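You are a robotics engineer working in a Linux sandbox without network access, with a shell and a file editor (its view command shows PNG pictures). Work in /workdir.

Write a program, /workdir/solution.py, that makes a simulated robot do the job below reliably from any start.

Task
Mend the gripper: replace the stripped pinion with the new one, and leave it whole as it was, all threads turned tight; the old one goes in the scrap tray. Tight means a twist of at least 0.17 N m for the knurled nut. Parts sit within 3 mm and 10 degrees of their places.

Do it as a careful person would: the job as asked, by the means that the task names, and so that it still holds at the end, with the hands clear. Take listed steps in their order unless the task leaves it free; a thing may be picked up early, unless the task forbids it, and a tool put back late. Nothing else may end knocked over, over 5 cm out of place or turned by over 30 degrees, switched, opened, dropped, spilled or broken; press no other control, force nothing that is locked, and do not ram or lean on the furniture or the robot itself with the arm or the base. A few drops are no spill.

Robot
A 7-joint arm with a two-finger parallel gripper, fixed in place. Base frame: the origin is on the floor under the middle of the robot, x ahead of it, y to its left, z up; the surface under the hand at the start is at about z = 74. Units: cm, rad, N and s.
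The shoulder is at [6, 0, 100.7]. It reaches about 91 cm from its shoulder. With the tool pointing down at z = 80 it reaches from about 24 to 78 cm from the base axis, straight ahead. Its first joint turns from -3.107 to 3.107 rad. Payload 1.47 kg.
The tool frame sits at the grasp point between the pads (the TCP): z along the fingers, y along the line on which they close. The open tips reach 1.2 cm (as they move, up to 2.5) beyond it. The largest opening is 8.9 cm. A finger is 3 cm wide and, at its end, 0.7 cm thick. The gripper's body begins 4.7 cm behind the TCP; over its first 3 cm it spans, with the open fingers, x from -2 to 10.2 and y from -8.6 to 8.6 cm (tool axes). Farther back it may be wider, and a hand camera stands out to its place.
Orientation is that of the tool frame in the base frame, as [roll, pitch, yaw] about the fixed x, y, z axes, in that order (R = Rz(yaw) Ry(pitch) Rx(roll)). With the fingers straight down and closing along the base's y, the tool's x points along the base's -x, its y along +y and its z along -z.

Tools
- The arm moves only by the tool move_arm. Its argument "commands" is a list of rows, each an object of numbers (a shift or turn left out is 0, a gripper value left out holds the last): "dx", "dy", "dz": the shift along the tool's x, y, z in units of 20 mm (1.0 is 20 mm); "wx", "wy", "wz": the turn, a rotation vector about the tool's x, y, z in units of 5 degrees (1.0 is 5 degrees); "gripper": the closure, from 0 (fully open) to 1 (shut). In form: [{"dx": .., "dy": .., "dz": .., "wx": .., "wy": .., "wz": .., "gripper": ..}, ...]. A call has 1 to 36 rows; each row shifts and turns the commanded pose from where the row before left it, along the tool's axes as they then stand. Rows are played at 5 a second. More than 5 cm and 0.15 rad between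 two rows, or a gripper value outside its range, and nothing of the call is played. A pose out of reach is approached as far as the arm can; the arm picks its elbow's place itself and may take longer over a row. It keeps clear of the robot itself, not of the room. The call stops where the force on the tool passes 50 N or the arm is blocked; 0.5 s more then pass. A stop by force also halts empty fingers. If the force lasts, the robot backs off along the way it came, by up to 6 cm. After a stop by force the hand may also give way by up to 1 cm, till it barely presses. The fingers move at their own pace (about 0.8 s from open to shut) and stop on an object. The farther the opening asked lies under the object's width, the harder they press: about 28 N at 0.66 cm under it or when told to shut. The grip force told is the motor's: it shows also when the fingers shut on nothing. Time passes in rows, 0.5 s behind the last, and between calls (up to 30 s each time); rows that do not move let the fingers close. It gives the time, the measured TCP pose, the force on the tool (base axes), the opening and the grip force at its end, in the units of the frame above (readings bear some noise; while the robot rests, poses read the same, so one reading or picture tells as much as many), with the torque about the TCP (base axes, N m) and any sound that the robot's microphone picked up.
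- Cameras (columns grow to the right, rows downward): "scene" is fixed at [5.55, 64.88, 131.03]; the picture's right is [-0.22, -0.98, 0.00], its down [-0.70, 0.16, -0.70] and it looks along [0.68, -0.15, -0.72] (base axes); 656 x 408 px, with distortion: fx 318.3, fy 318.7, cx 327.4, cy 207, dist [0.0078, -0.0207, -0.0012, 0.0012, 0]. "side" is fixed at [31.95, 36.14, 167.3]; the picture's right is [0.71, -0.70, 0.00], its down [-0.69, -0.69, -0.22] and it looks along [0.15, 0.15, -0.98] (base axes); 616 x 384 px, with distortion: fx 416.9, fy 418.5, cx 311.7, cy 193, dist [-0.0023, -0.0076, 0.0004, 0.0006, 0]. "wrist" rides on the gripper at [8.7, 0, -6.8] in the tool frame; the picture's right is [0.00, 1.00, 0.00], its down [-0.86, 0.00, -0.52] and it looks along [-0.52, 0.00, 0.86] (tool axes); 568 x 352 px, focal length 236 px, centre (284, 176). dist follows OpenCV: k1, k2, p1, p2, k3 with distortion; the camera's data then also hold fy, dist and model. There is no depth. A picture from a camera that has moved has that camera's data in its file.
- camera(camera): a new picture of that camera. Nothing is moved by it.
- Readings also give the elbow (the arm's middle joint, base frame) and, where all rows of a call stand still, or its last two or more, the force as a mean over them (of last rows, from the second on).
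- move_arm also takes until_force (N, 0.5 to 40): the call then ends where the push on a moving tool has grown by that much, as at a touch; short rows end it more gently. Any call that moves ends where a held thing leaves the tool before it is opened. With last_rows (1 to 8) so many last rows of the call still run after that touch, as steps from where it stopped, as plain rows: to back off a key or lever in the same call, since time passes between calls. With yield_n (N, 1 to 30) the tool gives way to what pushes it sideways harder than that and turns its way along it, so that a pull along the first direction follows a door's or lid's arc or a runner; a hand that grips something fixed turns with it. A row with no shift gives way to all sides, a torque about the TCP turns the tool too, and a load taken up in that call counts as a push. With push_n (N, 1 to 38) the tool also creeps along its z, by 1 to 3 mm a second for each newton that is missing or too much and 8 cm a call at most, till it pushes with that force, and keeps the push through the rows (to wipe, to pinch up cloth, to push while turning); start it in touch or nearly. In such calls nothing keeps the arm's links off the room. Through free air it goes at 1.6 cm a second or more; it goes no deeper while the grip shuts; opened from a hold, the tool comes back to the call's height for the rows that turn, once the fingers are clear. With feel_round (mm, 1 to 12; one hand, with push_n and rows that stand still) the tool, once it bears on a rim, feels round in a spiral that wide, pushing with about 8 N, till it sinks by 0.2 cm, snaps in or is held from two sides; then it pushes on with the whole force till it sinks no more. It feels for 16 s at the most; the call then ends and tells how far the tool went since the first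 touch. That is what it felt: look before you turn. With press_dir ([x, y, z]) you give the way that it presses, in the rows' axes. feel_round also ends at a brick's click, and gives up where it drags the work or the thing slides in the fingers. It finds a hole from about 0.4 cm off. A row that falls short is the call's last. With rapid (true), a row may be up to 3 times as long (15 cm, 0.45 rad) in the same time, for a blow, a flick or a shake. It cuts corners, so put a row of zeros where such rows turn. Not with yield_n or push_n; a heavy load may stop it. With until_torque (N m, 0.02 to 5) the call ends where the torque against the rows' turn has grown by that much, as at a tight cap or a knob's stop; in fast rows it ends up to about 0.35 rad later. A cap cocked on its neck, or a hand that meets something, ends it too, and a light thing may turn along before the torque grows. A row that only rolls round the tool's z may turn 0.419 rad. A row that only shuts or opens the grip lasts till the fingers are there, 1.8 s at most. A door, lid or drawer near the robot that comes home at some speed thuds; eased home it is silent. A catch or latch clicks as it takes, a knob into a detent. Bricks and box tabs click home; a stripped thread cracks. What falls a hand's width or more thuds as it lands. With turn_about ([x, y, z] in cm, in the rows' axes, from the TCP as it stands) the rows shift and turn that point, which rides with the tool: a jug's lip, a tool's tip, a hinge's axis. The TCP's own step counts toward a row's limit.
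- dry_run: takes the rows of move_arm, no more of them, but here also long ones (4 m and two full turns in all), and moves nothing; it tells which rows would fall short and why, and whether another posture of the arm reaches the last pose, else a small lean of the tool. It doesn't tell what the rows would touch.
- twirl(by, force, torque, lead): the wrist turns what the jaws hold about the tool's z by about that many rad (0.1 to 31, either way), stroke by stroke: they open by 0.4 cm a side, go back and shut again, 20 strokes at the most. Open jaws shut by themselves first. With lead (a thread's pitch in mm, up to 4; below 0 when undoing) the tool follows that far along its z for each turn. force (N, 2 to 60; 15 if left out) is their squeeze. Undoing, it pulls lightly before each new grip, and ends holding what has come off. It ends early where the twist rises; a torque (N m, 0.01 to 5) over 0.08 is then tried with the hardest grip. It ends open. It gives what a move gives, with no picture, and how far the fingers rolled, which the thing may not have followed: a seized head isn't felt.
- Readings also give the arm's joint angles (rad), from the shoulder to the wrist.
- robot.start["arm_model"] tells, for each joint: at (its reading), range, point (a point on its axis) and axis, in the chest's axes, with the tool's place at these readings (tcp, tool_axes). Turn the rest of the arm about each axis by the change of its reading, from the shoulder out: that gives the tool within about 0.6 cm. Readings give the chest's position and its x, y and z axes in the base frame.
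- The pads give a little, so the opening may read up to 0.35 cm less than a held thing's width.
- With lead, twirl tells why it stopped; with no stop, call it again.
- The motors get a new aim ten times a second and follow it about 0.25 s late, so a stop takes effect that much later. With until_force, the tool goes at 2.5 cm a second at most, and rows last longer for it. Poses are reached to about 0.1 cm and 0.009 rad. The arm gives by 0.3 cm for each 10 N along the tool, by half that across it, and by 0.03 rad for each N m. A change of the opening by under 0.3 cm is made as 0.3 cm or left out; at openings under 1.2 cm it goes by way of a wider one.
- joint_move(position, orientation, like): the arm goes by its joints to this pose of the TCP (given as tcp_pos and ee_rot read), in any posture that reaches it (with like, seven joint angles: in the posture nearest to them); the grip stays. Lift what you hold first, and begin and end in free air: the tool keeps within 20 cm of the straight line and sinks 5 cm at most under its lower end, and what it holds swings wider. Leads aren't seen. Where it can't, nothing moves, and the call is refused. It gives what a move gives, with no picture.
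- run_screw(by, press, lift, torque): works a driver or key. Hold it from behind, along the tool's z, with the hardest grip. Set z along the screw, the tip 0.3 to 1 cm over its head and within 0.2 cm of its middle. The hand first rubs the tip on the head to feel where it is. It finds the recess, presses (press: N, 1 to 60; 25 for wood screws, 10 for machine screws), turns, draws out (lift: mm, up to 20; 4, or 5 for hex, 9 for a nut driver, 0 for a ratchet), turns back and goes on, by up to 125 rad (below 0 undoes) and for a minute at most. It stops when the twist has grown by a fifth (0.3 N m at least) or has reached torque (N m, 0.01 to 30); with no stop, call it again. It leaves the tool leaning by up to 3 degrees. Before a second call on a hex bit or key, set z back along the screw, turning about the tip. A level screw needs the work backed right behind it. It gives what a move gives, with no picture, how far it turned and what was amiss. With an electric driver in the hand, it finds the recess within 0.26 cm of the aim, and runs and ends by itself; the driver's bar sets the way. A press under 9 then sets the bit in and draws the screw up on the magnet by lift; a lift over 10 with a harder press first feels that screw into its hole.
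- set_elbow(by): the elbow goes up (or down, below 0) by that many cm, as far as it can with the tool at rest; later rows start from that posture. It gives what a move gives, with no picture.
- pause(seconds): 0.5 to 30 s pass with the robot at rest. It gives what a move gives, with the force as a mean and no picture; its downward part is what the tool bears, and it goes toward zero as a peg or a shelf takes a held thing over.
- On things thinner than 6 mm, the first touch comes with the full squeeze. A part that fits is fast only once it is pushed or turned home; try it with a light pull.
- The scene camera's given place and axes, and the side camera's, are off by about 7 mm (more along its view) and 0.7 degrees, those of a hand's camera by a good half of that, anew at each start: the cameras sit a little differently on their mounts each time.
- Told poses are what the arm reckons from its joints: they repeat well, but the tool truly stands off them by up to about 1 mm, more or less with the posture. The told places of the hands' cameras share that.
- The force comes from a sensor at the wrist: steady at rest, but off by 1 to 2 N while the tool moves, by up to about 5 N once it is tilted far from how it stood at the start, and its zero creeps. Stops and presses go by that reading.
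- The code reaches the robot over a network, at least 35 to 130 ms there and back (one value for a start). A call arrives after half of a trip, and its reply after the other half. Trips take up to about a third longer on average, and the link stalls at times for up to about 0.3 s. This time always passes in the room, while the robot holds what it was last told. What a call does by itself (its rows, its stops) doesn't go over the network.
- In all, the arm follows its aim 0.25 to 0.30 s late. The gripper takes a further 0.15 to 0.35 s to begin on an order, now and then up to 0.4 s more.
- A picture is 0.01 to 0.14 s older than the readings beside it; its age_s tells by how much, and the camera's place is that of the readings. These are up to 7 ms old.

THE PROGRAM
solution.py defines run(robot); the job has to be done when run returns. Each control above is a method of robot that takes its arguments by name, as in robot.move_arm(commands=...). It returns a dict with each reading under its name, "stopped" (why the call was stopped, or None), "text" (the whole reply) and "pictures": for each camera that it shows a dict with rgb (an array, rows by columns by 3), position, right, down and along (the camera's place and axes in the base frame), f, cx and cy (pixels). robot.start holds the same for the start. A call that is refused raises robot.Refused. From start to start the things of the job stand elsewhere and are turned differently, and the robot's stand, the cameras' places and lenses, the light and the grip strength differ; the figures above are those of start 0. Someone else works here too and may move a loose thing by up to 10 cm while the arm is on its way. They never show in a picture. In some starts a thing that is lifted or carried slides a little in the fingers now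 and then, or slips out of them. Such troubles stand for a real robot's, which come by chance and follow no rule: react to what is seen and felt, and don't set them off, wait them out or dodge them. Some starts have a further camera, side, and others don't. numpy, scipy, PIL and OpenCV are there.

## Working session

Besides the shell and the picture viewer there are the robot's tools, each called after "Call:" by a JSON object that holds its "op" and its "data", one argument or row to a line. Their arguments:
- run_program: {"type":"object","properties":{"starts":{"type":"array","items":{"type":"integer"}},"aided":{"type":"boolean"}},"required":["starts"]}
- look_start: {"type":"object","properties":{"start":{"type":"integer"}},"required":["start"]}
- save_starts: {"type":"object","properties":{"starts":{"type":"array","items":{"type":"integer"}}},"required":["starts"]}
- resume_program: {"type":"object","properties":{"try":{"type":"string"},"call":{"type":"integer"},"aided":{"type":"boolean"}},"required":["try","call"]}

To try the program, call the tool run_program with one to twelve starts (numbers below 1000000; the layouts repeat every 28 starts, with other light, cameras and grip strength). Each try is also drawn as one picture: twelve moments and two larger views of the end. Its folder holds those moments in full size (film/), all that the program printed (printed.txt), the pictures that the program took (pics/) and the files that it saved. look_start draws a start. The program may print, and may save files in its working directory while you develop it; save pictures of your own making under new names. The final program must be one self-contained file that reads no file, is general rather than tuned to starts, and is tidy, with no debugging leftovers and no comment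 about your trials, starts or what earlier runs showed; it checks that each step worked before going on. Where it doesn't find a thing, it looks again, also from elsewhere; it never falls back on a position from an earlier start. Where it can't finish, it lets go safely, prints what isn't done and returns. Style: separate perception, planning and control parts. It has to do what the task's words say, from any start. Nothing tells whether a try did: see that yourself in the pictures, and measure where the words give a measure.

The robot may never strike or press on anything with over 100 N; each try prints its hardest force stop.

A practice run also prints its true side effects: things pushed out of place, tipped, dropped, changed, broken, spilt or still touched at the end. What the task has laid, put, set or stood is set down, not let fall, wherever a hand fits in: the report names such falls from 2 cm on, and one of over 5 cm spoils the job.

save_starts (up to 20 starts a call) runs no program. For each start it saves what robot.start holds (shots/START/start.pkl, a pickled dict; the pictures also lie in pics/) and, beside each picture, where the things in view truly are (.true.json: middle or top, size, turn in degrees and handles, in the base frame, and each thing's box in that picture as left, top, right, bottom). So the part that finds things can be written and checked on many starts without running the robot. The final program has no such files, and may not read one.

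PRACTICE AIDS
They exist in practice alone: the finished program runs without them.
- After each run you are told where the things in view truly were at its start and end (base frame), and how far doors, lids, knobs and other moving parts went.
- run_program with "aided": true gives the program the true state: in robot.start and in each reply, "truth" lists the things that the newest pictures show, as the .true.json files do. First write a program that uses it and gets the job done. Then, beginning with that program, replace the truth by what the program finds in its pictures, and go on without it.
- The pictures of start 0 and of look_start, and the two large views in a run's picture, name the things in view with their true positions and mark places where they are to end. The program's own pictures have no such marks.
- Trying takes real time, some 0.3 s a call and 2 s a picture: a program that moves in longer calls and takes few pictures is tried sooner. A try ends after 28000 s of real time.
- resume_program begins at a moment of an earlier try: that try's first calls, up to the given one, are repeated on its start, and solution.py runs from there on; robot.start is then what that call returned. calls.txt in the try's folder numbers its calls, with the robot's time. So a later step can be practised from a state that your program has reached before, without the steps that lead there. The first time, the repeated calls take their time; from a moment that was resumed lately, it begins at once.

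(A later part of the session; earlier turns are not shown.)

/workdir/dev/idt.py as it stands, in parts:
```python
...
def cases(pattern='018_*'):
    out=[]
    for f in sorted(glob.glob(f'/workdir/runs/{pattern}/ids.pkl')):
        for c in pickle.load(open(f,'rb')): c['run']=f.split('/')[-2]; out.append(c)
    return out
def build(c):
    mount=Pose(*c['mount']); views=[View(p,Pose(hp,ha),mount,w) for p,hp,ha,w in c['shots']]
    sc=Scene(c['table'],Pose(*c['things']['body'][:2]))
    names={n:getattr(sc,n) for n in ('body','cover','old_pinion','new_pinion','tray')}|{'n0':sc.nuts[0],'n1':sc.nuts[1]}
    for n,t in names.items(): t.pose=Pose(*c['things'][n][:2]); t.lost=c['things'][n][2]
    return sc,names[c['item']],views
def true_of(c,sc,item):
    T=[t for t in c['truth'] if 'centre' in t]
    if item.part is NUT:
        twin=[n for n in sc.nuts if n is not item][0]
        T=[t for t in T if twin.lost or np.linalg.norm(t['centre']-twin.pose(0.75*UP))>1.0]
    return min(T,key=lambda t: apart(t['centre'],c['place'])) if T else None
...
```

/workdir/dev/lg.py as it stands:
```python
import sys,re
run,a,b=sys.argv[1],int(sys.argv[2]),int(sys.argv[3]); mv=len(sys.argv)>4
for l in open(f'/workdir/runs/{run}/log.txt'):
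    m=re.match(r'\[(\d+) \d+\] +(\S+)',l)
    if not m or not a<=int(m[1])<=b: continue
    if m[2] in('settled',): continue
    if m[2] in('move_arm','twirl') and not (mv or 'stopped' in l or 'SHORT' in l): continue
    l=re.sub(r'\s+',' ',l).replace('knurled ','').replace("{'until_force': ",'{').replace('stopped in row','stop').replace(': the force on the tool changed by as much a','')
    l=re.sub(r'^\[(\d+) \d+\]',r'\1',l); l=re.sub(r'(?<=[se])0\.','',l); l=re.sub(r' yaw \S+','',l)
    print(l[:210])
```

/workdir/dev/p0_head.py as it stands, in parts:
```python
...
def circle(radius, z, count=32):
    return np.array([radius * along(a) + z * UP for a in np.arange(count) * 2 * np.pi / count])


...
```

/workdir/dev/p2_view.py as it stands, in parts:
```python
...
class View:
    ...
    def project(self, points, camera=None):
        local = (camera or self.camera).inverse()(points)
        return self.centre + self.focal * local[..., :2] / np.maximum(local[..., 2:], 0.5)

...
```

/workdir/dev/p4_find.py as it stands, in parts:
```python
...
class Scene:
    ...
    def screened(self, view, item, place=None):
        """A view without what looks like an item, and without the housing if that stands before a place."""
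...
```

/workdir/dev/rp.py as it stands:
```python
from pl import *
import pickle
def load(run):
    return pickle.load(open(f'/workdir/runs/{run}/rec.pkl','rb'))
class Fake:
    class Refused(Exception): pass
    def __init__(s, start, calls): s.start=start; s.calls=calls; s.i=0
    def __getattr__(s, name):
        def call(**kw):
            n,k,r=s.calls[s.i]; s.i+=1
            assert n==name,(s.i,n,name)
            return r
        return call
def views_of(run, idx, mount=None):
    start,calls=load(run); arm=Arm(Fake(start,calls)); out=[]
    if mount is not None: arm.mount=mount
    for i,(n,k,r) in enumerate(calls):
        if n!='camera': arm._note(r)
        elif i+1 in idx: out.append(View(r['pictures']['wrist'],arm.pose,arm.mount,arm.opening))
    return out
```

Call:
{"op": "run_program", "data": {
  "starts": [17,19,20,21,23,4,5,6,12,27,9,14],
  "aided": true
}}

```text
start 17: the program ran to its end; ended at 440 s after 212 calls; force stops 0; side effects: none; picture: runs/019_start17/film.png
truly, at the start (base frame, cm): gripper body middle [37.5, 57.0, 77.0], turned -51.0 degrees; pinion middle [49.8, 45.8, 75.5], turned -158.0 degrees; gripper cover middle [39.2, 58.3, 79.2], turned -51.0 degrees; knurled nut middle [35.7, 62.7, 79.4], turned -51.0 degrees; knurled nut middle [42.7, 54.0, 79.4], turned -51.0 degrees; stripped pinion middle [39.2, 58.3, 78.7], turned -51.0 degrees; scrap tray top [38.7, 34.5, 74.4], turned -43.0 degrees; scrap tray middle [38.7, 34.5, 75.4], turned -43.0 degrees; yellow air line middle [8.7, 73.0, 74.3]
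truly, at the end (base frame, cm): gripper body middle [37.5, 57.0, 77.0], turned -51.0 degrees; pinion middle [49.8, 45.8, 75.5], turned -158.0 degrees; gripper cover middle [39.1, 58.3, 79.2], turned -51.0 degrees; knurled nut middle [43.1, 50.3, 75.3], turned 100.0 degrees; knurled nut middle [26.0, 61.3, 74.7], turned 76.0 degrees; stripped pinion middle [39.1, 58.3, 78.7], turned -51.0 degrees; scrap tray top [38.7, 34.5, 74.4], turned -43.0 degrees; gripper leaflet middle [62.9, 72.1, 87.3], turned -54.0 degrees; scrap tray middle [38.7, 34.5, 75.4], turned -43.0 degrees; yellow plug middle [18.0, 78.6, 74.6], turned -45.0 degrees; yellow air line middle [8.7, 73.0, 74.3]; yellow plug middle [14.2, 82.4, 74.6], turned -45.0 degrees
[209] Giving up: the knurled nut was not found. Not done: take off the second nut; take off the cover; put the stripped pinion in the scrap tray; fit the new pinion; put the cover back; screw the first nut tight; screw the second nut tight.

start 19: the program ran to its end; ended at 818 s after 419 calls; force stops 0; side effects: gr nut1 is still touched; picture: runs/019_start19/film.png
truly, at the start (base frame, cm): gripper body middle [45.6, 41.3, 77.0], turned 3.0 degrees; pinion middle [58.5, 30.7, 75.5], turned -72.0 degrees; gripper cover middle [45.5, 43.4, 79.2], turned 3.0 degrees; knurled nut middle [39.9, 43.2, 79.4], turned 3.0 degrees; knurled nut middle [51.1, 43.7, 79.4], turned 3.0 degrees; stripped pinion middle [45.5, 43.4, 78.7], turned 3.0 degrees; scrap tray top [68.4, 26.0, 74.4], turned -45.0 degrees; scrap tray middle [68.4, 26.0, 75.4], turned -45.0 degrees
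truly, at the end (base frame, cm): gripper body middle [45.6, 41.4, 77.0], turned 3.0 degrees; pinion middle [45.5, 43.4, 78.7], turned 63.0 degrees; gripper cover middle [45.5, 43.4, 79.2], turned 3.0 degrees; knurled nut middle [32.2, 43.0, 74.7], turned 149.0 degrees; knurled nut middle [50.0, 28.8, 76.7], turned 50.0 degrees; stripped pinion middle [68.7, 27.0, 75.9], turned 18.0 degrees; scrap tray top [68.4, 26.0, 74.4], turned -45.0 degrees; scrap tray middle [68.4, 26.0, 75.4], turned -45.0 degrees; coil spring middle [82.7, 11.7, 76.7], turned -45.0 degrees; gripper leaflet middle [68.4, 61.2, 87.3], turned -44.0 degrees; coil spring middle [86.1, 8.3, 76.7], turned -45.0 degrees; blue carriage middle [80.5, -0.1, 75.2], turned -57.0 degrees; yellow plug middle [25.1, 64.4, 74.6], turned -45.0 degrees; peg board middle [86.3, 8.1, 75.7], turned -45.0 degrees
[203] Trying again: stopped in row 3: the held thing left the tool; the commanded pose is now the measured one.
[403] Trying again: nothing was felt under the knurled nut.
[407] Trying again: nothing was felt under the knurled nut.
[411] Trying again: nothing was felt under the knurled nut.
[415] Trying again: nothing was felt under the knurled nut.
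[416] Giving up: too many setbacks with the knurled nut. Not done: screw the first nut tight; screw the second nut tight.
[419] The hand could not be taken clear: nothing was felt under the knurled nut.

start 20: the program ran to its end; ended at 1123 s after 537 calls; force stops 0; side effects: none; picture: runs/019_start20/film.png
truly, at the start (base frame, cm): gripper body middle [38.7, 44.9, 77.0], turned -88.0 degrees; pinion middle [61.1, 39.4, 75.5], turned 104.0 degrees; gripper cover middle [40.8, 45.0, 79.2], turned -88.0 degrees; knurled nut middle [40.7, 50.6, 79.4], turned -88.0 degrees; knurled nut middle [41.0, 39.4, 79.4], turned -88.0 degrees; stripped pinion middle [40.8, 45.0, 78.7], turned -88.0 degrees; scrap tray top [56.8, 20.7, 74.4], turned 26.0 degrees; scrap tray middle [56.8, 20.7, 75.4], turned 26.0 degrees; coil spring middle [79.2, 15.3, 76.7], turned -45.0 degrees; gripper leaflet middle [66.6, 61.8, 87.3], turned -52.0 degrees
truly, at the end (base frame, cm): gripper body middle [38.7, 44.9, 77.0], turned -88.0 degrees; pinion middle [40.8, 45.0, 78.7], turned -57.0 degrees; gripper cover middle [40.8, 45.0, 79.2], turned -89.0 degrees; knurled nut middle [40.6, 50.6, 79.4], turned -167.0 degrees; knurled nut middle [40.9, 39.4, 79.4], turned -117.0 degrees; stripped pinion middle [56.7, 19.6, 75.9], turned -71.0 degrees; scrap tray top [56.8, 20.7, 74.4], turned 26.0 degrees; gripper leaflet middle [66.6, 61.8, 87.3], turned -52.0 degrees; scrap tray middle [56.8, 20.7, 75.4], turned 26.0 degrees; yellow plug middle [21.6, 68.0, 74.6], turned -45.0 degrees; yellow air line middle [12.2, 62.4, 74.3]; yellow plug middle [17.8, 71.8, 74.6], turned -45.0 degrees
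[534] Done: screw the second nut tight.

start 21: the program ran to its end; ended at 226 s after 113 calls; force stops 0; side effects: none; picture: runs/019_start21/film.png
truly, at the start (base frame, cm): gripper body middle [45.7, 41.3, 77.0], turned -48.0 degrees; pinion middle [46.5, 17.1, 75.5], turned 142.0 degrees; gripper cover middle [47.3, 42.7, 79.2], turned -48.0 degrees; knurled nut middle [43.5, 46.8, 79.4], turned -48.0 degrees; knurled nut middle [51.0, 38.6, 79.4], turned -48.0 degrees; stripped pinion middle [47.3, 42.7, 78.7], turned -48.0 degrees; scrap tray top [57.6, 25.7, 74.4], turned 44.0 degrees; scrap tray middle [57.6, 25.7, 75.4], turned 44.0 degrees
truly, at the end (base frame, cm): gripper body middle [45.7, 41.3, 77.0], turned -48.0 degrees; pinion middle [46.5, 17.1, 75.5], turned 142.0 degrees; gripper cover middle [47.3, 42.7, 79.2], turned -48.0 degrees; knurled nut middle [43.5, 46.8, 79.4], turned -48.0 degrees; knurled nut middle [56.4, 33.7, 74.7], turned 137.0 degrees; stripped pinion middle [47.3, 42.7, 78.7], turned -48.0 degrees; scrap tray top [57.8, 25.5, 74.4], turned 42.0 degrees; gripper leaflet middle [70.0, 54.5, 87.3], turned -35.0 degrees; scrap tray middle [57.8, 25.5, 75.4], turned 42.0 degrees
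[109] Giving up: the knurled nut was not found. Not done: take off the first nut; take off the second nut; take off the cover; put the stripped pinion in the scrap tray; fit the new pinion; put the cover back; screw the first nut tight; screw the second nut tight.

start 23: the program ran to its end; ended at 1036 s after 526 calls; force stops 0; side effects: none; picture: runs/019_start23/film.png
truly, at the start (base frame, cm): gripper body middle [39.5, 39.6, 77.0], turned -68.0 degrees; pinion middle [41.7, 20.6, 75.5], turned -180.0 degrees; gripper cover middle [41.5, 40.4, 79.2], turned -68.0 degrees; knurled nut middle [39.4, 45.6, 79.4], turned -68.0 degrees; knurled nut middle [43.5, 35.1, 79.4], turned -68.0 degrees; stripped pinion middle [41.5, 40.4, 78.7], turned -68.0 degrees; scrap tray top [57.8, 29.6, 74.4], turned -45.0 degrees; blue carriage middle [69.9, 3.4, 75.2], turned -57.0 degrees; scrap tray middle [57.8, 29.6, 75.4], turned -45.0 degrees; coil spring middle [72.1, 15.3, 76.7], turned -45.0 degrees; pink marker middle [79.2, 8.2, 80.8], turned -45.0 degrees; coil spring middle [75.5, 11.9, 76.7], turned -45.0 degrees; peg board middle [75.7, 11.7, 75.7], turned -45.0 degrees
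truly, at the end (base frame, cm): gripper body middle [39.5, 39.6, 77.0], turned -68.0 degrees; pinion middle [41.7, 20.6, 75.5], turned -180.0 degrees; gripper cover middle [28.2, 52.8, 74.9], turned 69.0 degrees; knurled nut middle [44.2, 27.2, 74.7], turned 20.0 degrees; knurled nut middle [53.9, 41.6, 74.7], turned -24.0 degrees; stripped pinion middle [38.2, 26.7, 75.1], turned -150.0 degrees; scrap tray top [57.8, 29.6, 74.4], turned -45.0 degrees; scrap tray middle [57.8, 29.6, 75.4], turned -45.0 degrees; gripper leaflet middle [65.4, 57.9, 87.3], turned -40.0 degrees; yellow plug middle [14.5, 68.0, 74.6], turned -45.0 degrees
[229] Trying again: the knurled nut would not stand up.
[522] Giving up: the stripped pinion was not found. Not done: put the stripped pinion in the scrap tray; fit the new pinion; put the cover back; screw the first nut tight; screw the second nut tight.

start 4: the program ran to its end; ended at 1019 s after 511 calls; force stops 0; side effects: gr nut0 is still touched; gr nut1 is still touched; picture: runs/019_start4/film.png
truly, at the start (base frame, cm): gripper body middle [47.8, 14.9, 77.0], turned -75.0 degrees; pinion middle [73.3, 5.1, 75.5], turned 47.0 degrees; gripper cover middle [49.8, 15.4, 79.2], turned -75.0 degrees; knurled nut middle [48.4, 20.8, 79.4], turned -75.0 degrees; knurled nut middle [51.3, 10.0, 79.4], turned -75.0 degrees; stripped pinion middle [49.8, 15.4, 78.7], turned -75.0 degrees; scrap tray top [60.0, -6.8, 74.4], turned -112.0 degrees; scrap tray middle [60.0, -6.8, 75.4], turned -112.0 degrees; yellow air line middle [47.7, 50.5, 74.3]
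truly, at the end (base frame, cm): gripper body middle [47.7, 14.9, 77.0], turned -75.0 degrees; pinion middle [49.8, 15.4, 78.7], turned -75.0 degrees; gripper cover middle [49.8, 15.4, 79.2], turned -75.0 degrees; knurled nut middle [63.8, 8.6, 77.3], turned 45.0 degrees; knurled nut middle [51.2, 10.0, 79.4], turned -124.0 degrees; stripped pinion middle [61.1, -6.6, 75.9], turned -157.0 degrees; scrap tray top [60.0, -6.8, 74.4], turned -112.0 degrees; scrap tray middle [60.0, -6.8, 75.4], turned -112.0 degrees; gripper leaflet middle [91.1, 2.7, 87.3], turned -90.0 degrees; coil spring middle [61.8, -30.2, 76.7], turned -90.0 degrees; yellow plug middle [58.3, 47.8, 74.6], turned -90.0 degrees; coil spring middle [61.8, -35.0, 76.7], turned -90.0 degrees; yellow air line middle [47.7, 50.5, 74.3]
[499] Trying again: stopped in row 15: the force on the tool changed by as much as was asked; the commanded pose now lies on the row's line, as far along as the tool got.
[502] Trying again: stopped in row 15: the force on the tool changed by as much as was asked; the commanded pose now lies on the row's line, as far along as the tool got.
[505] Trying again: stopped in row 15: the force on the tool changed by as much as was asked; the commanded pose now lies on the row's line, as far along as the tool got.
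[508] Trying again: stopped in row 15: the force on the tool changed by as much as was asked; the commanded pose now lies on the row's line, as far along as the tool got.
[509] Giving up: too many setbacks with the knurled nut. Not done: screw the second nut tight.
[511] The hand could not be taken clear: stopped in row 15: the force on the tool changed by as much as was asked; the commanded pose now lies on the row's line, as far along as the tool got.

start 5: the program ran to its end; ended at 913 s after 445 calls; force stops 0; side effects: none; picture: runs/019_start5/film.png
truly, at the start (base frame, cm): gripper body middle [30.6, 55.6, 77.0], turned -43.0 degrees; pinion middle [44.0, 47.9, 75.5], turned -104.0 degrees; gripper cover middle [32.0, 57.2, 79.2], turned -43.0 degrees; knurled nut middle [27.9, 61.0, 79.4], turned -43.0 degrees; knurled nut middle [36.1, 53.4, 79.4], turned -43.0 degrees; stripped pinion middle [32.0, 57.2, 78.7], turned -43.0 degrees; scrap tray top [57.8, 43.7, 74.4], turned -45.0 degrees
truly, at the end (base frame, cm): gripper body middle [30.5, 55.6, 77.0], turned -43.0 degrees; pinion middle [31.9, 57.1, 78.7], turned 17.0 degrees; gripper cover middle [32.0, 57.1, 79.2], turned -42.0 degrees; knurled nut middle [27.8, 60.9, 79.4], turned -78.0 degrees; knurled nut middle [36.1, 53.3, 79.4], turned 122.0 degrees; stripped pinion middle [57.2, 43.7, 75.9], turned -75.0 degrees; scrap tray top [57.8, 43.7, 74.4], turned -45.0 degrees; gripper leaflet middle [56.1, 76.6, 87.3], turned -44.0 degrees; scrap tray middle [57.8, 43.7, 75.4], turned -45.0 degrees; yellow plug middle [14.5, 82.1, 74.6], turned -45.0 degrees; yellow air line middle [5.1, 76.5, 74.3]; yellow plug middle [10.7, 85.9, 74.6], turned -45.0 degrees
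[442] Done: screw the second nut tight.

start 6: the program ran to its end; ended at 915 s after 440 calls; force stops 0; side effects: none; picture: runs/019_start6/film.png
truly, at the start (base frame, cm): gripper body middle [38.6, 35.3, 77.0], turned 9.0 degrees; pinion middle [42.0, 17.7, 75.5], turned -76.0 degrees; gripper cover middle [38.3, 37.4, 79.2], turned 9.0 degrees; knurled nut middle [32.8, 36.5, 79.4], turned 9.0 degrees; knurled nut middle [43.9, 38.2, 79.4], turned 9.0 degrees; stripped pinion middle [38.3, 37.4, 78.7], turned 9.0 degrees; scrap tray top [53.7, 13.4, 74.4], turned 152.0 degrees; scrap tray middle [53.7, 13.4, 75.4], turned 152.0 degrees; gripper leaflet middle [57.8, 59.4, 87.3], turned -36.0 degrees; yellow plug middle [18.0, 64.4, 74.6], turned -45.0 degrees; yellow air line middle [8.7, 58.9, 74.3]
truly, at the end (base frame, cm): gripper body middle [38.6, 35.3, 77.0], turned 9.0 degrees; pinion middle [38.3, 37.3, 78.7], turned -82.0 degrees; gripper cover middle [38.3, 37.3, 79.2], turned 9.0 degrees; knurled nut middle [32.8, 36.5, 79.4], turned 54.0 degrees; knurled nut middle [43.8, 38.2, 79.4], turned 57.0 degrees; stripped pinion middle [52.9, 13.2, 75.9], turned -6.0 degrees; scrap tray top [53.7, 13.4, 74.4], turned 152.0 degrees; gripper leaflet middle [57.8, 59.4, 87.3], turned -36.0 degrees; scrap tray middle [53.7, 13.4, 75.4], turned 152.0 degrees; yellow air line middle [8.7, 58.9, 74.3]
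[261] Trying again: the new pinion has shifted in the fingers.
[437] Done: screw the second nut tight.

start 12: the program ran to its end; ended at 547 s after 290 calls; force stops 0; side effects: none; picture: runs/019_start12/film.png
truly, at the start (base frame, cm): gripper body middle [52.0, 39.8, 77.0], turned -86.0 degrees; pinion middle [61.3, 23.1, 75.5], turned -6.0 degrees; gripper cover middle [54.1, 39.9, 79.2], turned -86.0 degrees; knurled nut middle [53.7, 45.5, 79.4], turned -86.0 degrees; knurled nut middle [54.4, 34.3, 79.4], turned -86.0 degrees; stripped pinion middle [54.1, 39.9, 78.7], turned -86.0 degrees; scrap tray top [72.0, 29.6, 74.4], turned -45.0 degrees; yellow air line middle [19.3, 62.4, 74.3]; yellow plug middle [28.7, 68.0, 74.6], turned -45.0 degrees; blue air line middle [11.1, 69.8, 74.3]; yellow plug middle [24.8, 71.8, 74.6], turned -45.0 degrees
truly, at the end (base frame, cm): gripper body middle [51.9, 39.8, 77.0], turned -86.0 degrees; pinion middle [61.3, 23.1, 75.5], turned -6.0 degrees; gripper cover middle [36.1, 47.6, 74.9], turned 60.0 degrees; knurled nut middle [47.3, 52.2, 74.7], turned 127.0 degrees; knurled nut middle [53.6, 26.7, 74.7], turned 16.0 degrees; stripped pinion middle [53.8, 41.7, 79.4], turned -4.0 degrees; scrap tray top [72.0, 29.6, 74.4], turned -45.0 degrees; scrap tray middle [72.0, 29.6, 75.4], turned -45.0 degrees; gripper leaflet middle [79.6, 58.4, 87.3], turned -40.0 degrees; yellow plug middle [28.7, 68.0, 74.6], turned -45.0 degrees; coil spring middle [86.3, 15.3, 76.7], turned -45.0 degrees
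[255] Trying again: stopped in row 6: the force on the tool changed by as much as was asked; the commanded pose now lies on the row's line, as far along as the tool got.
[264] Trying again: stopped in row 6: the force on the tool changed by as much as was asked; the commanded pose now lies on the row's line, as far along as the tool got.
[277] Trying again: stopped in row 6: the force on the tool changed by as much as was asked; the commanded pose now lies on the row's line, as far along as the tool got.
[285] Trying again: stopped in row 6: the force on the tool changed by as much as was asked; the commanded pose now lies on the row's line, as far along as the tool got.
[287] Giving up: too many setbacks with the stripped pinion. Not done: put the stripped pinion in the scrap tray; fit the new pinion; put the cover back; screw the first nut tight; screw the second nut tight.

start 27: the program ran to its end; ended at 1133 s after 549 calls; force stops 0; side effects: none; picture: runs/019_start27/film.png
truly, at the start (base frame, cm): gripper body middle [34.2, 57.0, 77.0], turned -56.0 degrees; pinion middle [48.6, 65.8, 75.5], turned -109.0 degrees; gripper cover middle [35.9, 58.2, 79.2], turned -56.0 degrees; knurled nut middle [32.9, 62.9, 79.4], turned -56.0 degrees; knurled nut middle [39.0, 53.5, 79.4], turned -56.0 degrees; stripped pinion middle [35.9, 58.2, 78.7], turned -56.0 degrees; scrap tray top [52.5, 44.5, 74.4], turned -171.0 degrees; yellow air line middle [5.1, 76.5, 74.3]
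truly, at the end (base frame, cm): gripper body middle [34.2, 57.0, 77.0], turned -57.0 degrees; pinion middle [35.9, 58.2, 78.7], turned 154.0 degrees; gripper cover middle [35.9, 58.2, 79.2], turned -57.0 degrees; knurled nut middle [32.9, 62.8, 79.4], turned -136.0 degrees; knurled nut middle [39.0, 53.5, 79.4], turned 136.0 degrees; stripped pinion middle [52.6, 44.1, 75.9], turned -121.0 degrees; scrap tray top [52.5, 44.5, 74.4], turned -171.0 degrees; scrap tray middle [52.5, 44.5, 75.4], turned -171.0 degrees; gripper leaflet middle [66.1, 70.0, 87.3], turned -46.0 degrees; yellow plug middle [14.5, 82.1, 74.6], turned -45.0 degrees; yellow air line middle [5.1, 76.5, 74.3]; yellow plug middle [10.7, 85.9, 74.6], turned -45.0 degrees
[353] Trying again: stopped in row 6: the force on the tool changed by as much as was asked; the commanded pose now lies on the row's line, as far along as the tool got.
[468] Trying again: the knurled nut has shifted in the fingers.
[546] Done: screw the second nut tight.

start 9: the program ran to its end; ended at 937 s after 508 calls; force stops 0; side effects: none; picture: runs/019_start9/film.png
truly, at the start (base frame, cm): gripper body middle [40.6, 47.3, 77.0], turned -58.0 degrees; pinion middle [60.2, 21.1, 75.5], turned 173.0 degrees; gripper cover middle [42.3, 48.4, 79.2], turned -58.0 degrees; knurled nut middle [39.4, 53.2, 79.4], turned -58.0 degrees; knurled nut middle [45.3, 43.7, 79.4], turned -58.0 degrees; stripped pinion middle [42.3, 48.4, 78.7], turned -58.0 degrees; scrap tray top [63.0, 34.9, 74.4], turned 130.0 degrees; scrap tray middle [63.0, 34.9, 75.4], turned 130.0 degrees
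truly, at the end (base frame, cm): gripper body middle [40.5, 47.3, 77.0], turned -58.0 degrees; pinion middle [42.3, 48.4, 78.7], turned 32.0 degrees; gripper cover middle [42.3, 48.5, 79.2], turned -58.0 degrees; knurled nut middle [38.9, 35.3, 74.7], turned 41.0 degrees; knurled nut middle [48.3, 37.8, 74.7], turned -49.0 degrees; stripped pinion middle [62.1, 34.9, 75.9], turned -74.0 degrees; gripper leaflet middle [70.2, 58.6, 87.3], turned -39.0 degrees; scrap tray middle [63.0, 34.9, 75.4], turned 130.0 degrees; yellow plug middle [21.6, 68.0, 74.6], turned -45.0 degrees; yellow air line middle [12.2, 62.4, 74.3]; yellow plug middle [17.8, 71.8, 74.6], turned -45.0 degrees; blue plug middle [13.4, 75.4, 74.6], turned -45.0 degrees
[420] Trying again: the fingers missed the knurled nut.
[449] Trying again: the fingers missed the knurled nut.
[473] Trying again: the fingers missed the knurled nut.
[502] Trying again: the fingers missed the knurled nut.
[504] Giving up: too many setbacks with the knurled nut. Not done: screw the first nut tight; screw the second nut tight.

start 14: the program ran to its end; ended at 440 s after 218 calls; force stops 0; side effects: none; picture: runs/019_start14/film.png
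truly, at the start (base frame, cm): gripper body middle [45.1, 46.4, 77.0], turned 21.0 degrees; pinion middle [60.3, 40.2, 75.5], turned 155.0 degrees; gripper cover middle [44.4, 48.3, 79.2], turned 21.0 degrees; knurled nut middle [39.1, 46.3, 79.4], turned 21.0 degrees; knurled nut middle [49.6, 50.4, 79.4], turned 21.0 degrees; stripped pinion middle [44.4, 48.3, 78.7], turned 21.0 degrees; scrap tray top [71.3, 24.4, 74.4], turned -126.0 degrees; yellow air line middle [22.8, 65.9, 74.3]; blue air line middle [14.7, 73.3, 74.3]
truly, at the end (base frame, cm): gripper body middle [45.1, 46.4, 77.0], turned 21.0 degrees; pinion middle [60.3, 40.2, 75.5], turned 155.0 degrees; gripper cover middle [52.0, 30.3, 74.9], turned 35.0 degrees; knurled nut middle [32.9, 54.3, 74.7], turned 0.0 degrees; knurled nut middle [37.6, 57.5, 74.7], turned -43.0 degrees; stripped pinion middle [44.4, 48.3, 78.7], turned 21.0 degrees; scrap tray top [71.3, 24.4, 74.4], turned -126.0 degrees; yellow plug middle [32.2, 71.5, 74.6], turned -45.0 degrees; yellow air line middle [22.8, 65.9, 74.3]; yellow plug middle [28.4, 75.3, 74.6], turned -45.0 degrees; gripper leaflet middle [81.3, 58.7, 87.3], turned -41.0 degrees; scrap tray middle [71.3, 24.4, 75.4], turned -126.0 degrees; blue plug middle [24.1, 78.9, 74.6], turned -45.0 degrees; blue air line middle [14.7, 73.3, 74.3]
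[215] Giving up: the stripped pinion was not found. Not done: put the stripped pinion in the scrap tray; fit the new pinion; put the cover back; screw the first nut tight; screw the second nut tight.
```

```bash
cd /workdir/dev; for s in 17 19 20 21 23 4 5 6 12 27 9 14; do echo "== $s"; grep -h DROP ../runs/019_start$s/log.txt | sed 's/knurled //; s/from.*body-local//' | cut -c1-130; done
```

```text
== 17
[58 135] DROP nut  [([-5.6, 0.0, 1.1], 0), ([-10.4, -8.5, -3.6], 0)]
[128 294] DROP nut  [([8.7, -2.0, -3.0], 135), ([-10.6, -8.4, -3.6], 0)]
== 19
[127 299] DROP stripped pinion  [([0.0, -0.0, 0.4], 0)]
[174 372] DROP new pinion  [([14.1, -13.9, -3.0], 115)]
[274 549] DROP cover  [([0.0, -0.0, 1.3], 6)]
[340 660] DROP nut  [([-13.3, 0.4, -3.6], 0), ([-5.0, 9.3, -3.1], 90)]
== 20
[62 137] DROP nut  [([-5.6, 0.0, 1.1], 0), ([3.2, 11.1, -3.6], 0)]
[134 300] DROP nut  [([-4.0, 10.7, -3.6], 0), ([3.8, 10.7, -3.6], 0)]
[182 388] DROP cover  [([17.9, 0.8, -3.4], 0)]
[230 472] DROP stripped pinion  [([24.6, 15.7, -2.4], 0)]
[280 558] DROP new pinion  [([6.1, 20.1, -2.8], 0)]
[418 856] DROP nut  [([-3.5, 2.3, 1.1], 180), ([5.6, -0.1, 1.1], 0)]
== 21
[56 128] DROP nut  [([-5.7, 0.0, 1.1], 0), ([12.7, 0.6, -3.6], 0)]
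== 23
[58 132] DROP nut  [([-5.7, 0.0, 1.1], 0), ([4.2, -1.8, 1.6], 90)]
[406 801] DROP stripped pinion  [([0.2, 1.4, 1.8], 20)]
== 4
[59 135] DROP nut  [([-5.5, 0.0, 1.1], 0), ([-1.4, 11.5, -3.6], 0)]
[126 287] DROP nut  [([4.8, 11.4, -3.6], 0), ([-1.3, 11.7, -3.6], 0)]
[196 407] DROP stripped pinion  [([2.8, -0.8, 0.6], 87)]
[272 534] DROP new pinion  [([15.2, 20.2, -2.8], 0)]
[318 627] DROP cover  [([-10.6, 14.0, -3.4], 0)]
[374 722] DROP nut  [([5.3, 11.5, -3.6], 0), ([9.0, 21.1, -3.6], 0)]
[467 938] DROP nut  [([5.4, 12.8, -3.1], 90), ([5.6, -0.1, 1.1], 0)]
== 5
[116 267] DROP cover  [([-0.1, -0.0, 0.9], 0)]
[166 350] DROP stripped pinion  [([28.3, 7.2, -2.4], 0)]
[220 440] DROP new pinion  [([2.4, 0.8, 1.3], 0)]
[265 513] DROP cover  [([-0.1, -0.4, 2.4], 26)]
[324 606] DROP nut  [([12.2, -6.7, -3.6], 0), ([-2.3, -1.0, 1.1], 0)]
== 6
[59 137] DROP nut  [([-5.5, 0.0, 1.2], 0), ([-5.3, 10.1, -3.5], 0)]
[162 347] DROP stripped pinion  [([2.8, -0.4, 0.7], 87)]
[231 461] DROP new pinion  [([0.9, -19.0, -2.7], 0)]
== 12
[91 222] DROP nut  [([-15.6, -1.1, -3.7], 180), ([13.2, -1.3, -3.7], 0)]
[242 486] DROP stripped pinion  [([-1.8, -0.1, 1.0], 51)]
== 27
[89 229] DROP nut  [([-5.7, -0.1, 1.7], 0), ([9.0, -10.3, -3.6], 0)]
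[134 305] DROP cover  [([19.3, -9.3, -3.4], 0)]
[210 433] DROP new pinion  [([1.8, 13.5, -2.8], 0)]
[287 568] DROP cover  [([19.2, -9.5, -3.4], 0)]
[340 665] DROP nut  [([-11.0, -8.6, -3.6], 0), ([4.8, 1.2, 1.4], 28)]
[442 890] DROP nut  [([-11.4, -8.5, -3.6], 0), ([5.6, -0.0, 1.1], 0)]
== 9
[62 138] DROP nut  [([-5.6, 0.0, 1.0], 0), ([13.1, -1.1, -3.7], 0)]
[162 338] DROP cover  [([-0.0, -0.1, 0.8], 0)]
[202 407] DROP stripped pinion  [([21.7, 10.9, -2.5], 0)]
[263 505] DROP new pinion  [([32.4, 0.4, -2.9], 0)]
[309 593] DROP cover  [([-14.0, -10.6, -3.5], 0)]
[367 697] DROP nut  [([9.2, -9.9, -3.7], 0), ([-3.9, -0.2, 1.0], 180)]
== 14
[116 272] DROP cover  [([0.8, -19.6, -3.4], 0)]
[166 354] DROP stripped pinion  [([0.0, -0.0, 0.4], 0)]
```

```bash
cd /workdir/dev; python3 lg.py 019_start21 55 113; echo; python3 lg.py 019_start14 170 218; echo; python3 lg.py 019_start17 125 212
```

```text
56 DROP nut from [51.09 38.58 86.47] body-local [([-5.7, 0.0, 1.1], 0), ([12.7, 0.6, -3.6], 0)] 
56 PRINT Trying again: forced drop. 
56 PRINT Also, the nut slipped out of the fingers. 
57 PRINT Looking for the nut. 
64 identify nut False place [51.1 38.58 83.72] [51.1 38.58 83.72] lean 0.3 s40 s40 s40 s30 s39 s40 s40 s39 s39 s39 s40 s40 s39 s41 | true-est [ 5.3 -4.88 -9.77] tilt 0 
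72 guesses nut [] s40 s44 s34 s29 s45 | true-est [ 5.3 -4.88 -9.77] tilt 0 
81 guesses nut [] s37 s38 s35 s43 s44 | true-est [ 5.3 -4.88 -9.77] tilt 0 
89 guesses nut [array([52.64, 35.62, 78.26])] s72 s33 s43 s79 | true-est [ 3.76 -1.92 -4.31] tilt 0 
101 identify nut False place [52.64 35.62 78.26] [51.1 38.58 83.72] lean 0.3 s46 s46 s46 s45 s48 s44 s49 s47 s45 s45 s44 s45 s44 s48 | true-est [ 5.3 -4.88 -9.77] tilt 0 
109 guesses nut [] s69 s30 s31 | true-est [ 5.3 -4.88 -9.77] tilt 0 
109 PRINT Giving up: the nut was not found. Not done: take off the first nut; take off the second nut; take off the cover; put the stripped pinion in the scrap tray; fit the new pinion; put the cover back; scre

175 identify stripped pinion False place [44.34 48.3 80.6 ] [44.34 48.3 80.6 ] lean 0.4 s62 s63 s62 e81 s64 e80 | true-est [ 0.07 -0. -3.4 ] tilt 0 
183 guesses stripped pinion [] | true-est [ 0.07 -0. -3.4 ] tilt 0 
191 guesses stripped pinion [] | true-est [ 0.07 -0. -3.4 ] tilt 0 
199 guesses stripped pinion [] s34 s31 | true-est [ 0.07 -0. -3.4 ] tilt 0 
208 guesses stripped pinion [array([44.71, 47.85, 78.29])] s43 s47 | true-est [-0.31 0.45 -1.09] tilt 0 
215 identify stripped pinion False place [44.71 47.85 78.29] [44.34 48.3 80.6 ] lean 0.4 s62 s62 s62 e84 s62 e84 | true-est [ 0.07 -0. -3.4 ] tilt 0 
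215 PRINT Giving up: the stripped pinion was not found. Not done: put the stripped pinion in the scrap tray; fit the new pinion; put the cover back; screw the first nut tight; screw the second nut tight. 

128 DROP nut from [43.43 45.1 86.6 ] body-local [([8.7, -2.0, -3.0], 135), ([-10.6, -8.4, -3.6], 0)] 
128 PRINT Trying again: forced drop. 
128 PRINT Also, the nut slipped out of the fingers. 
129 PRINT Looking for the nut. 
142 identify nut True place [43.44 45.1 83.85] [42.94 50.43 74.02] lean 0.0 s51 s91 s56 s45 s45 s45 s43 s90 e80 | true-est [ 0.16 -0.13 0.53] tilt 135 
152 identify nut False place [42.94 50.43 74.02] [42.94 50.43 74.02] lean 0.0 s47 s47 s46 s48 s47 s47 s45 s45 s43 s47 s47 s46 s42 s47 | true-est [ 0.16 -0.13 0.53] tilt 135 
160 guesses nut [array([41.32, 50.32, 78.32])] s32 s73 s28 s76 | true-est [ 1.78 -0.02 -3.77] tilt 135 
172 identify nut False place [41.32 50.32 78.32] [42.94 50.43 74.02] lean 0.0 s46 s46 s46 s47 s47 s43 s44 s44 s44 s44 s46 s46 s42 s46 | true-est [ 0.16 -0.13 0.53] tilt 135 
180 guesses nut [] s28 s37 s33 | true-est [ 0.16 -0.13 0.53] tilt 135 
188 guesses nut [] s68 s31 s35 | true-est [ 0.16 -0.13 0.53] tilt 135 
197 guesses nut [array([44.37, 50.16, 78.32])] s69 s80 | true-est [-1.27 0.14 -3.77] tilt 135 
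209 identify nut False place [44.37 50.16 78.32] [42.94 50.43 74.02] lean 0.0 s41 s40 s37 s42 s41 s36 s39 s39 s37 s37 s39 s39 s38 s41 | true-est [ 0.16 -0.13 0.53] tilt 135 
209 PRINT Giving up: the nut was not found. Not done: take off the second nut; take off the cover; put the stripped pinion in the scrap tray; fit the new pinion; put the cover back; screw the first nut tight; s
```

```bash
cd /workdir/dev; cat > t22.py <<'EOF'
from idt import *
import sys
C=cases('019_*'); tiles=[]
for spec in sys.argv[1:]:
    r,call=spec.split(':'); c=[c for c in C if c['run']==f'019_start{r}' and c['call']==int(call)][0]
    sc,item,views=build(c); t=true_of(c,sc,item); a=[];b=[]
    for v in views:
        v=sc.screened(v,item,np.array(t['centre'])); im=np.clip((v.rgb/255)**0.7*255,0,255).astype(np.uint8).copy()
        m=np.dstack([v.maps[item.part.colour]*255]*3); m[v.hidden]=m[v.hidden]*0.5+[0,0,110]; m=m.astype(np.uint8).copy()
        p=tuple(np.rint(v.project(np.array(t['centre']))).astype(int).tolist()); cv2.circle(im,p,30,(255,0,0),1); cv2.circle(m,p,30,(255,0,0),1)
        a.append(im); b.append(m)
    tiles.append(cv2.resize(np.vstack([np.hstack(a),np.hstack(b)]),(1300,537)))
cv2.imwrite('/tmp/a.png',np.vstack(tiles)[...,::-1])
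EOF
python3 t22.py 21:64 17:152 14:175
```

```text
(no output)
```

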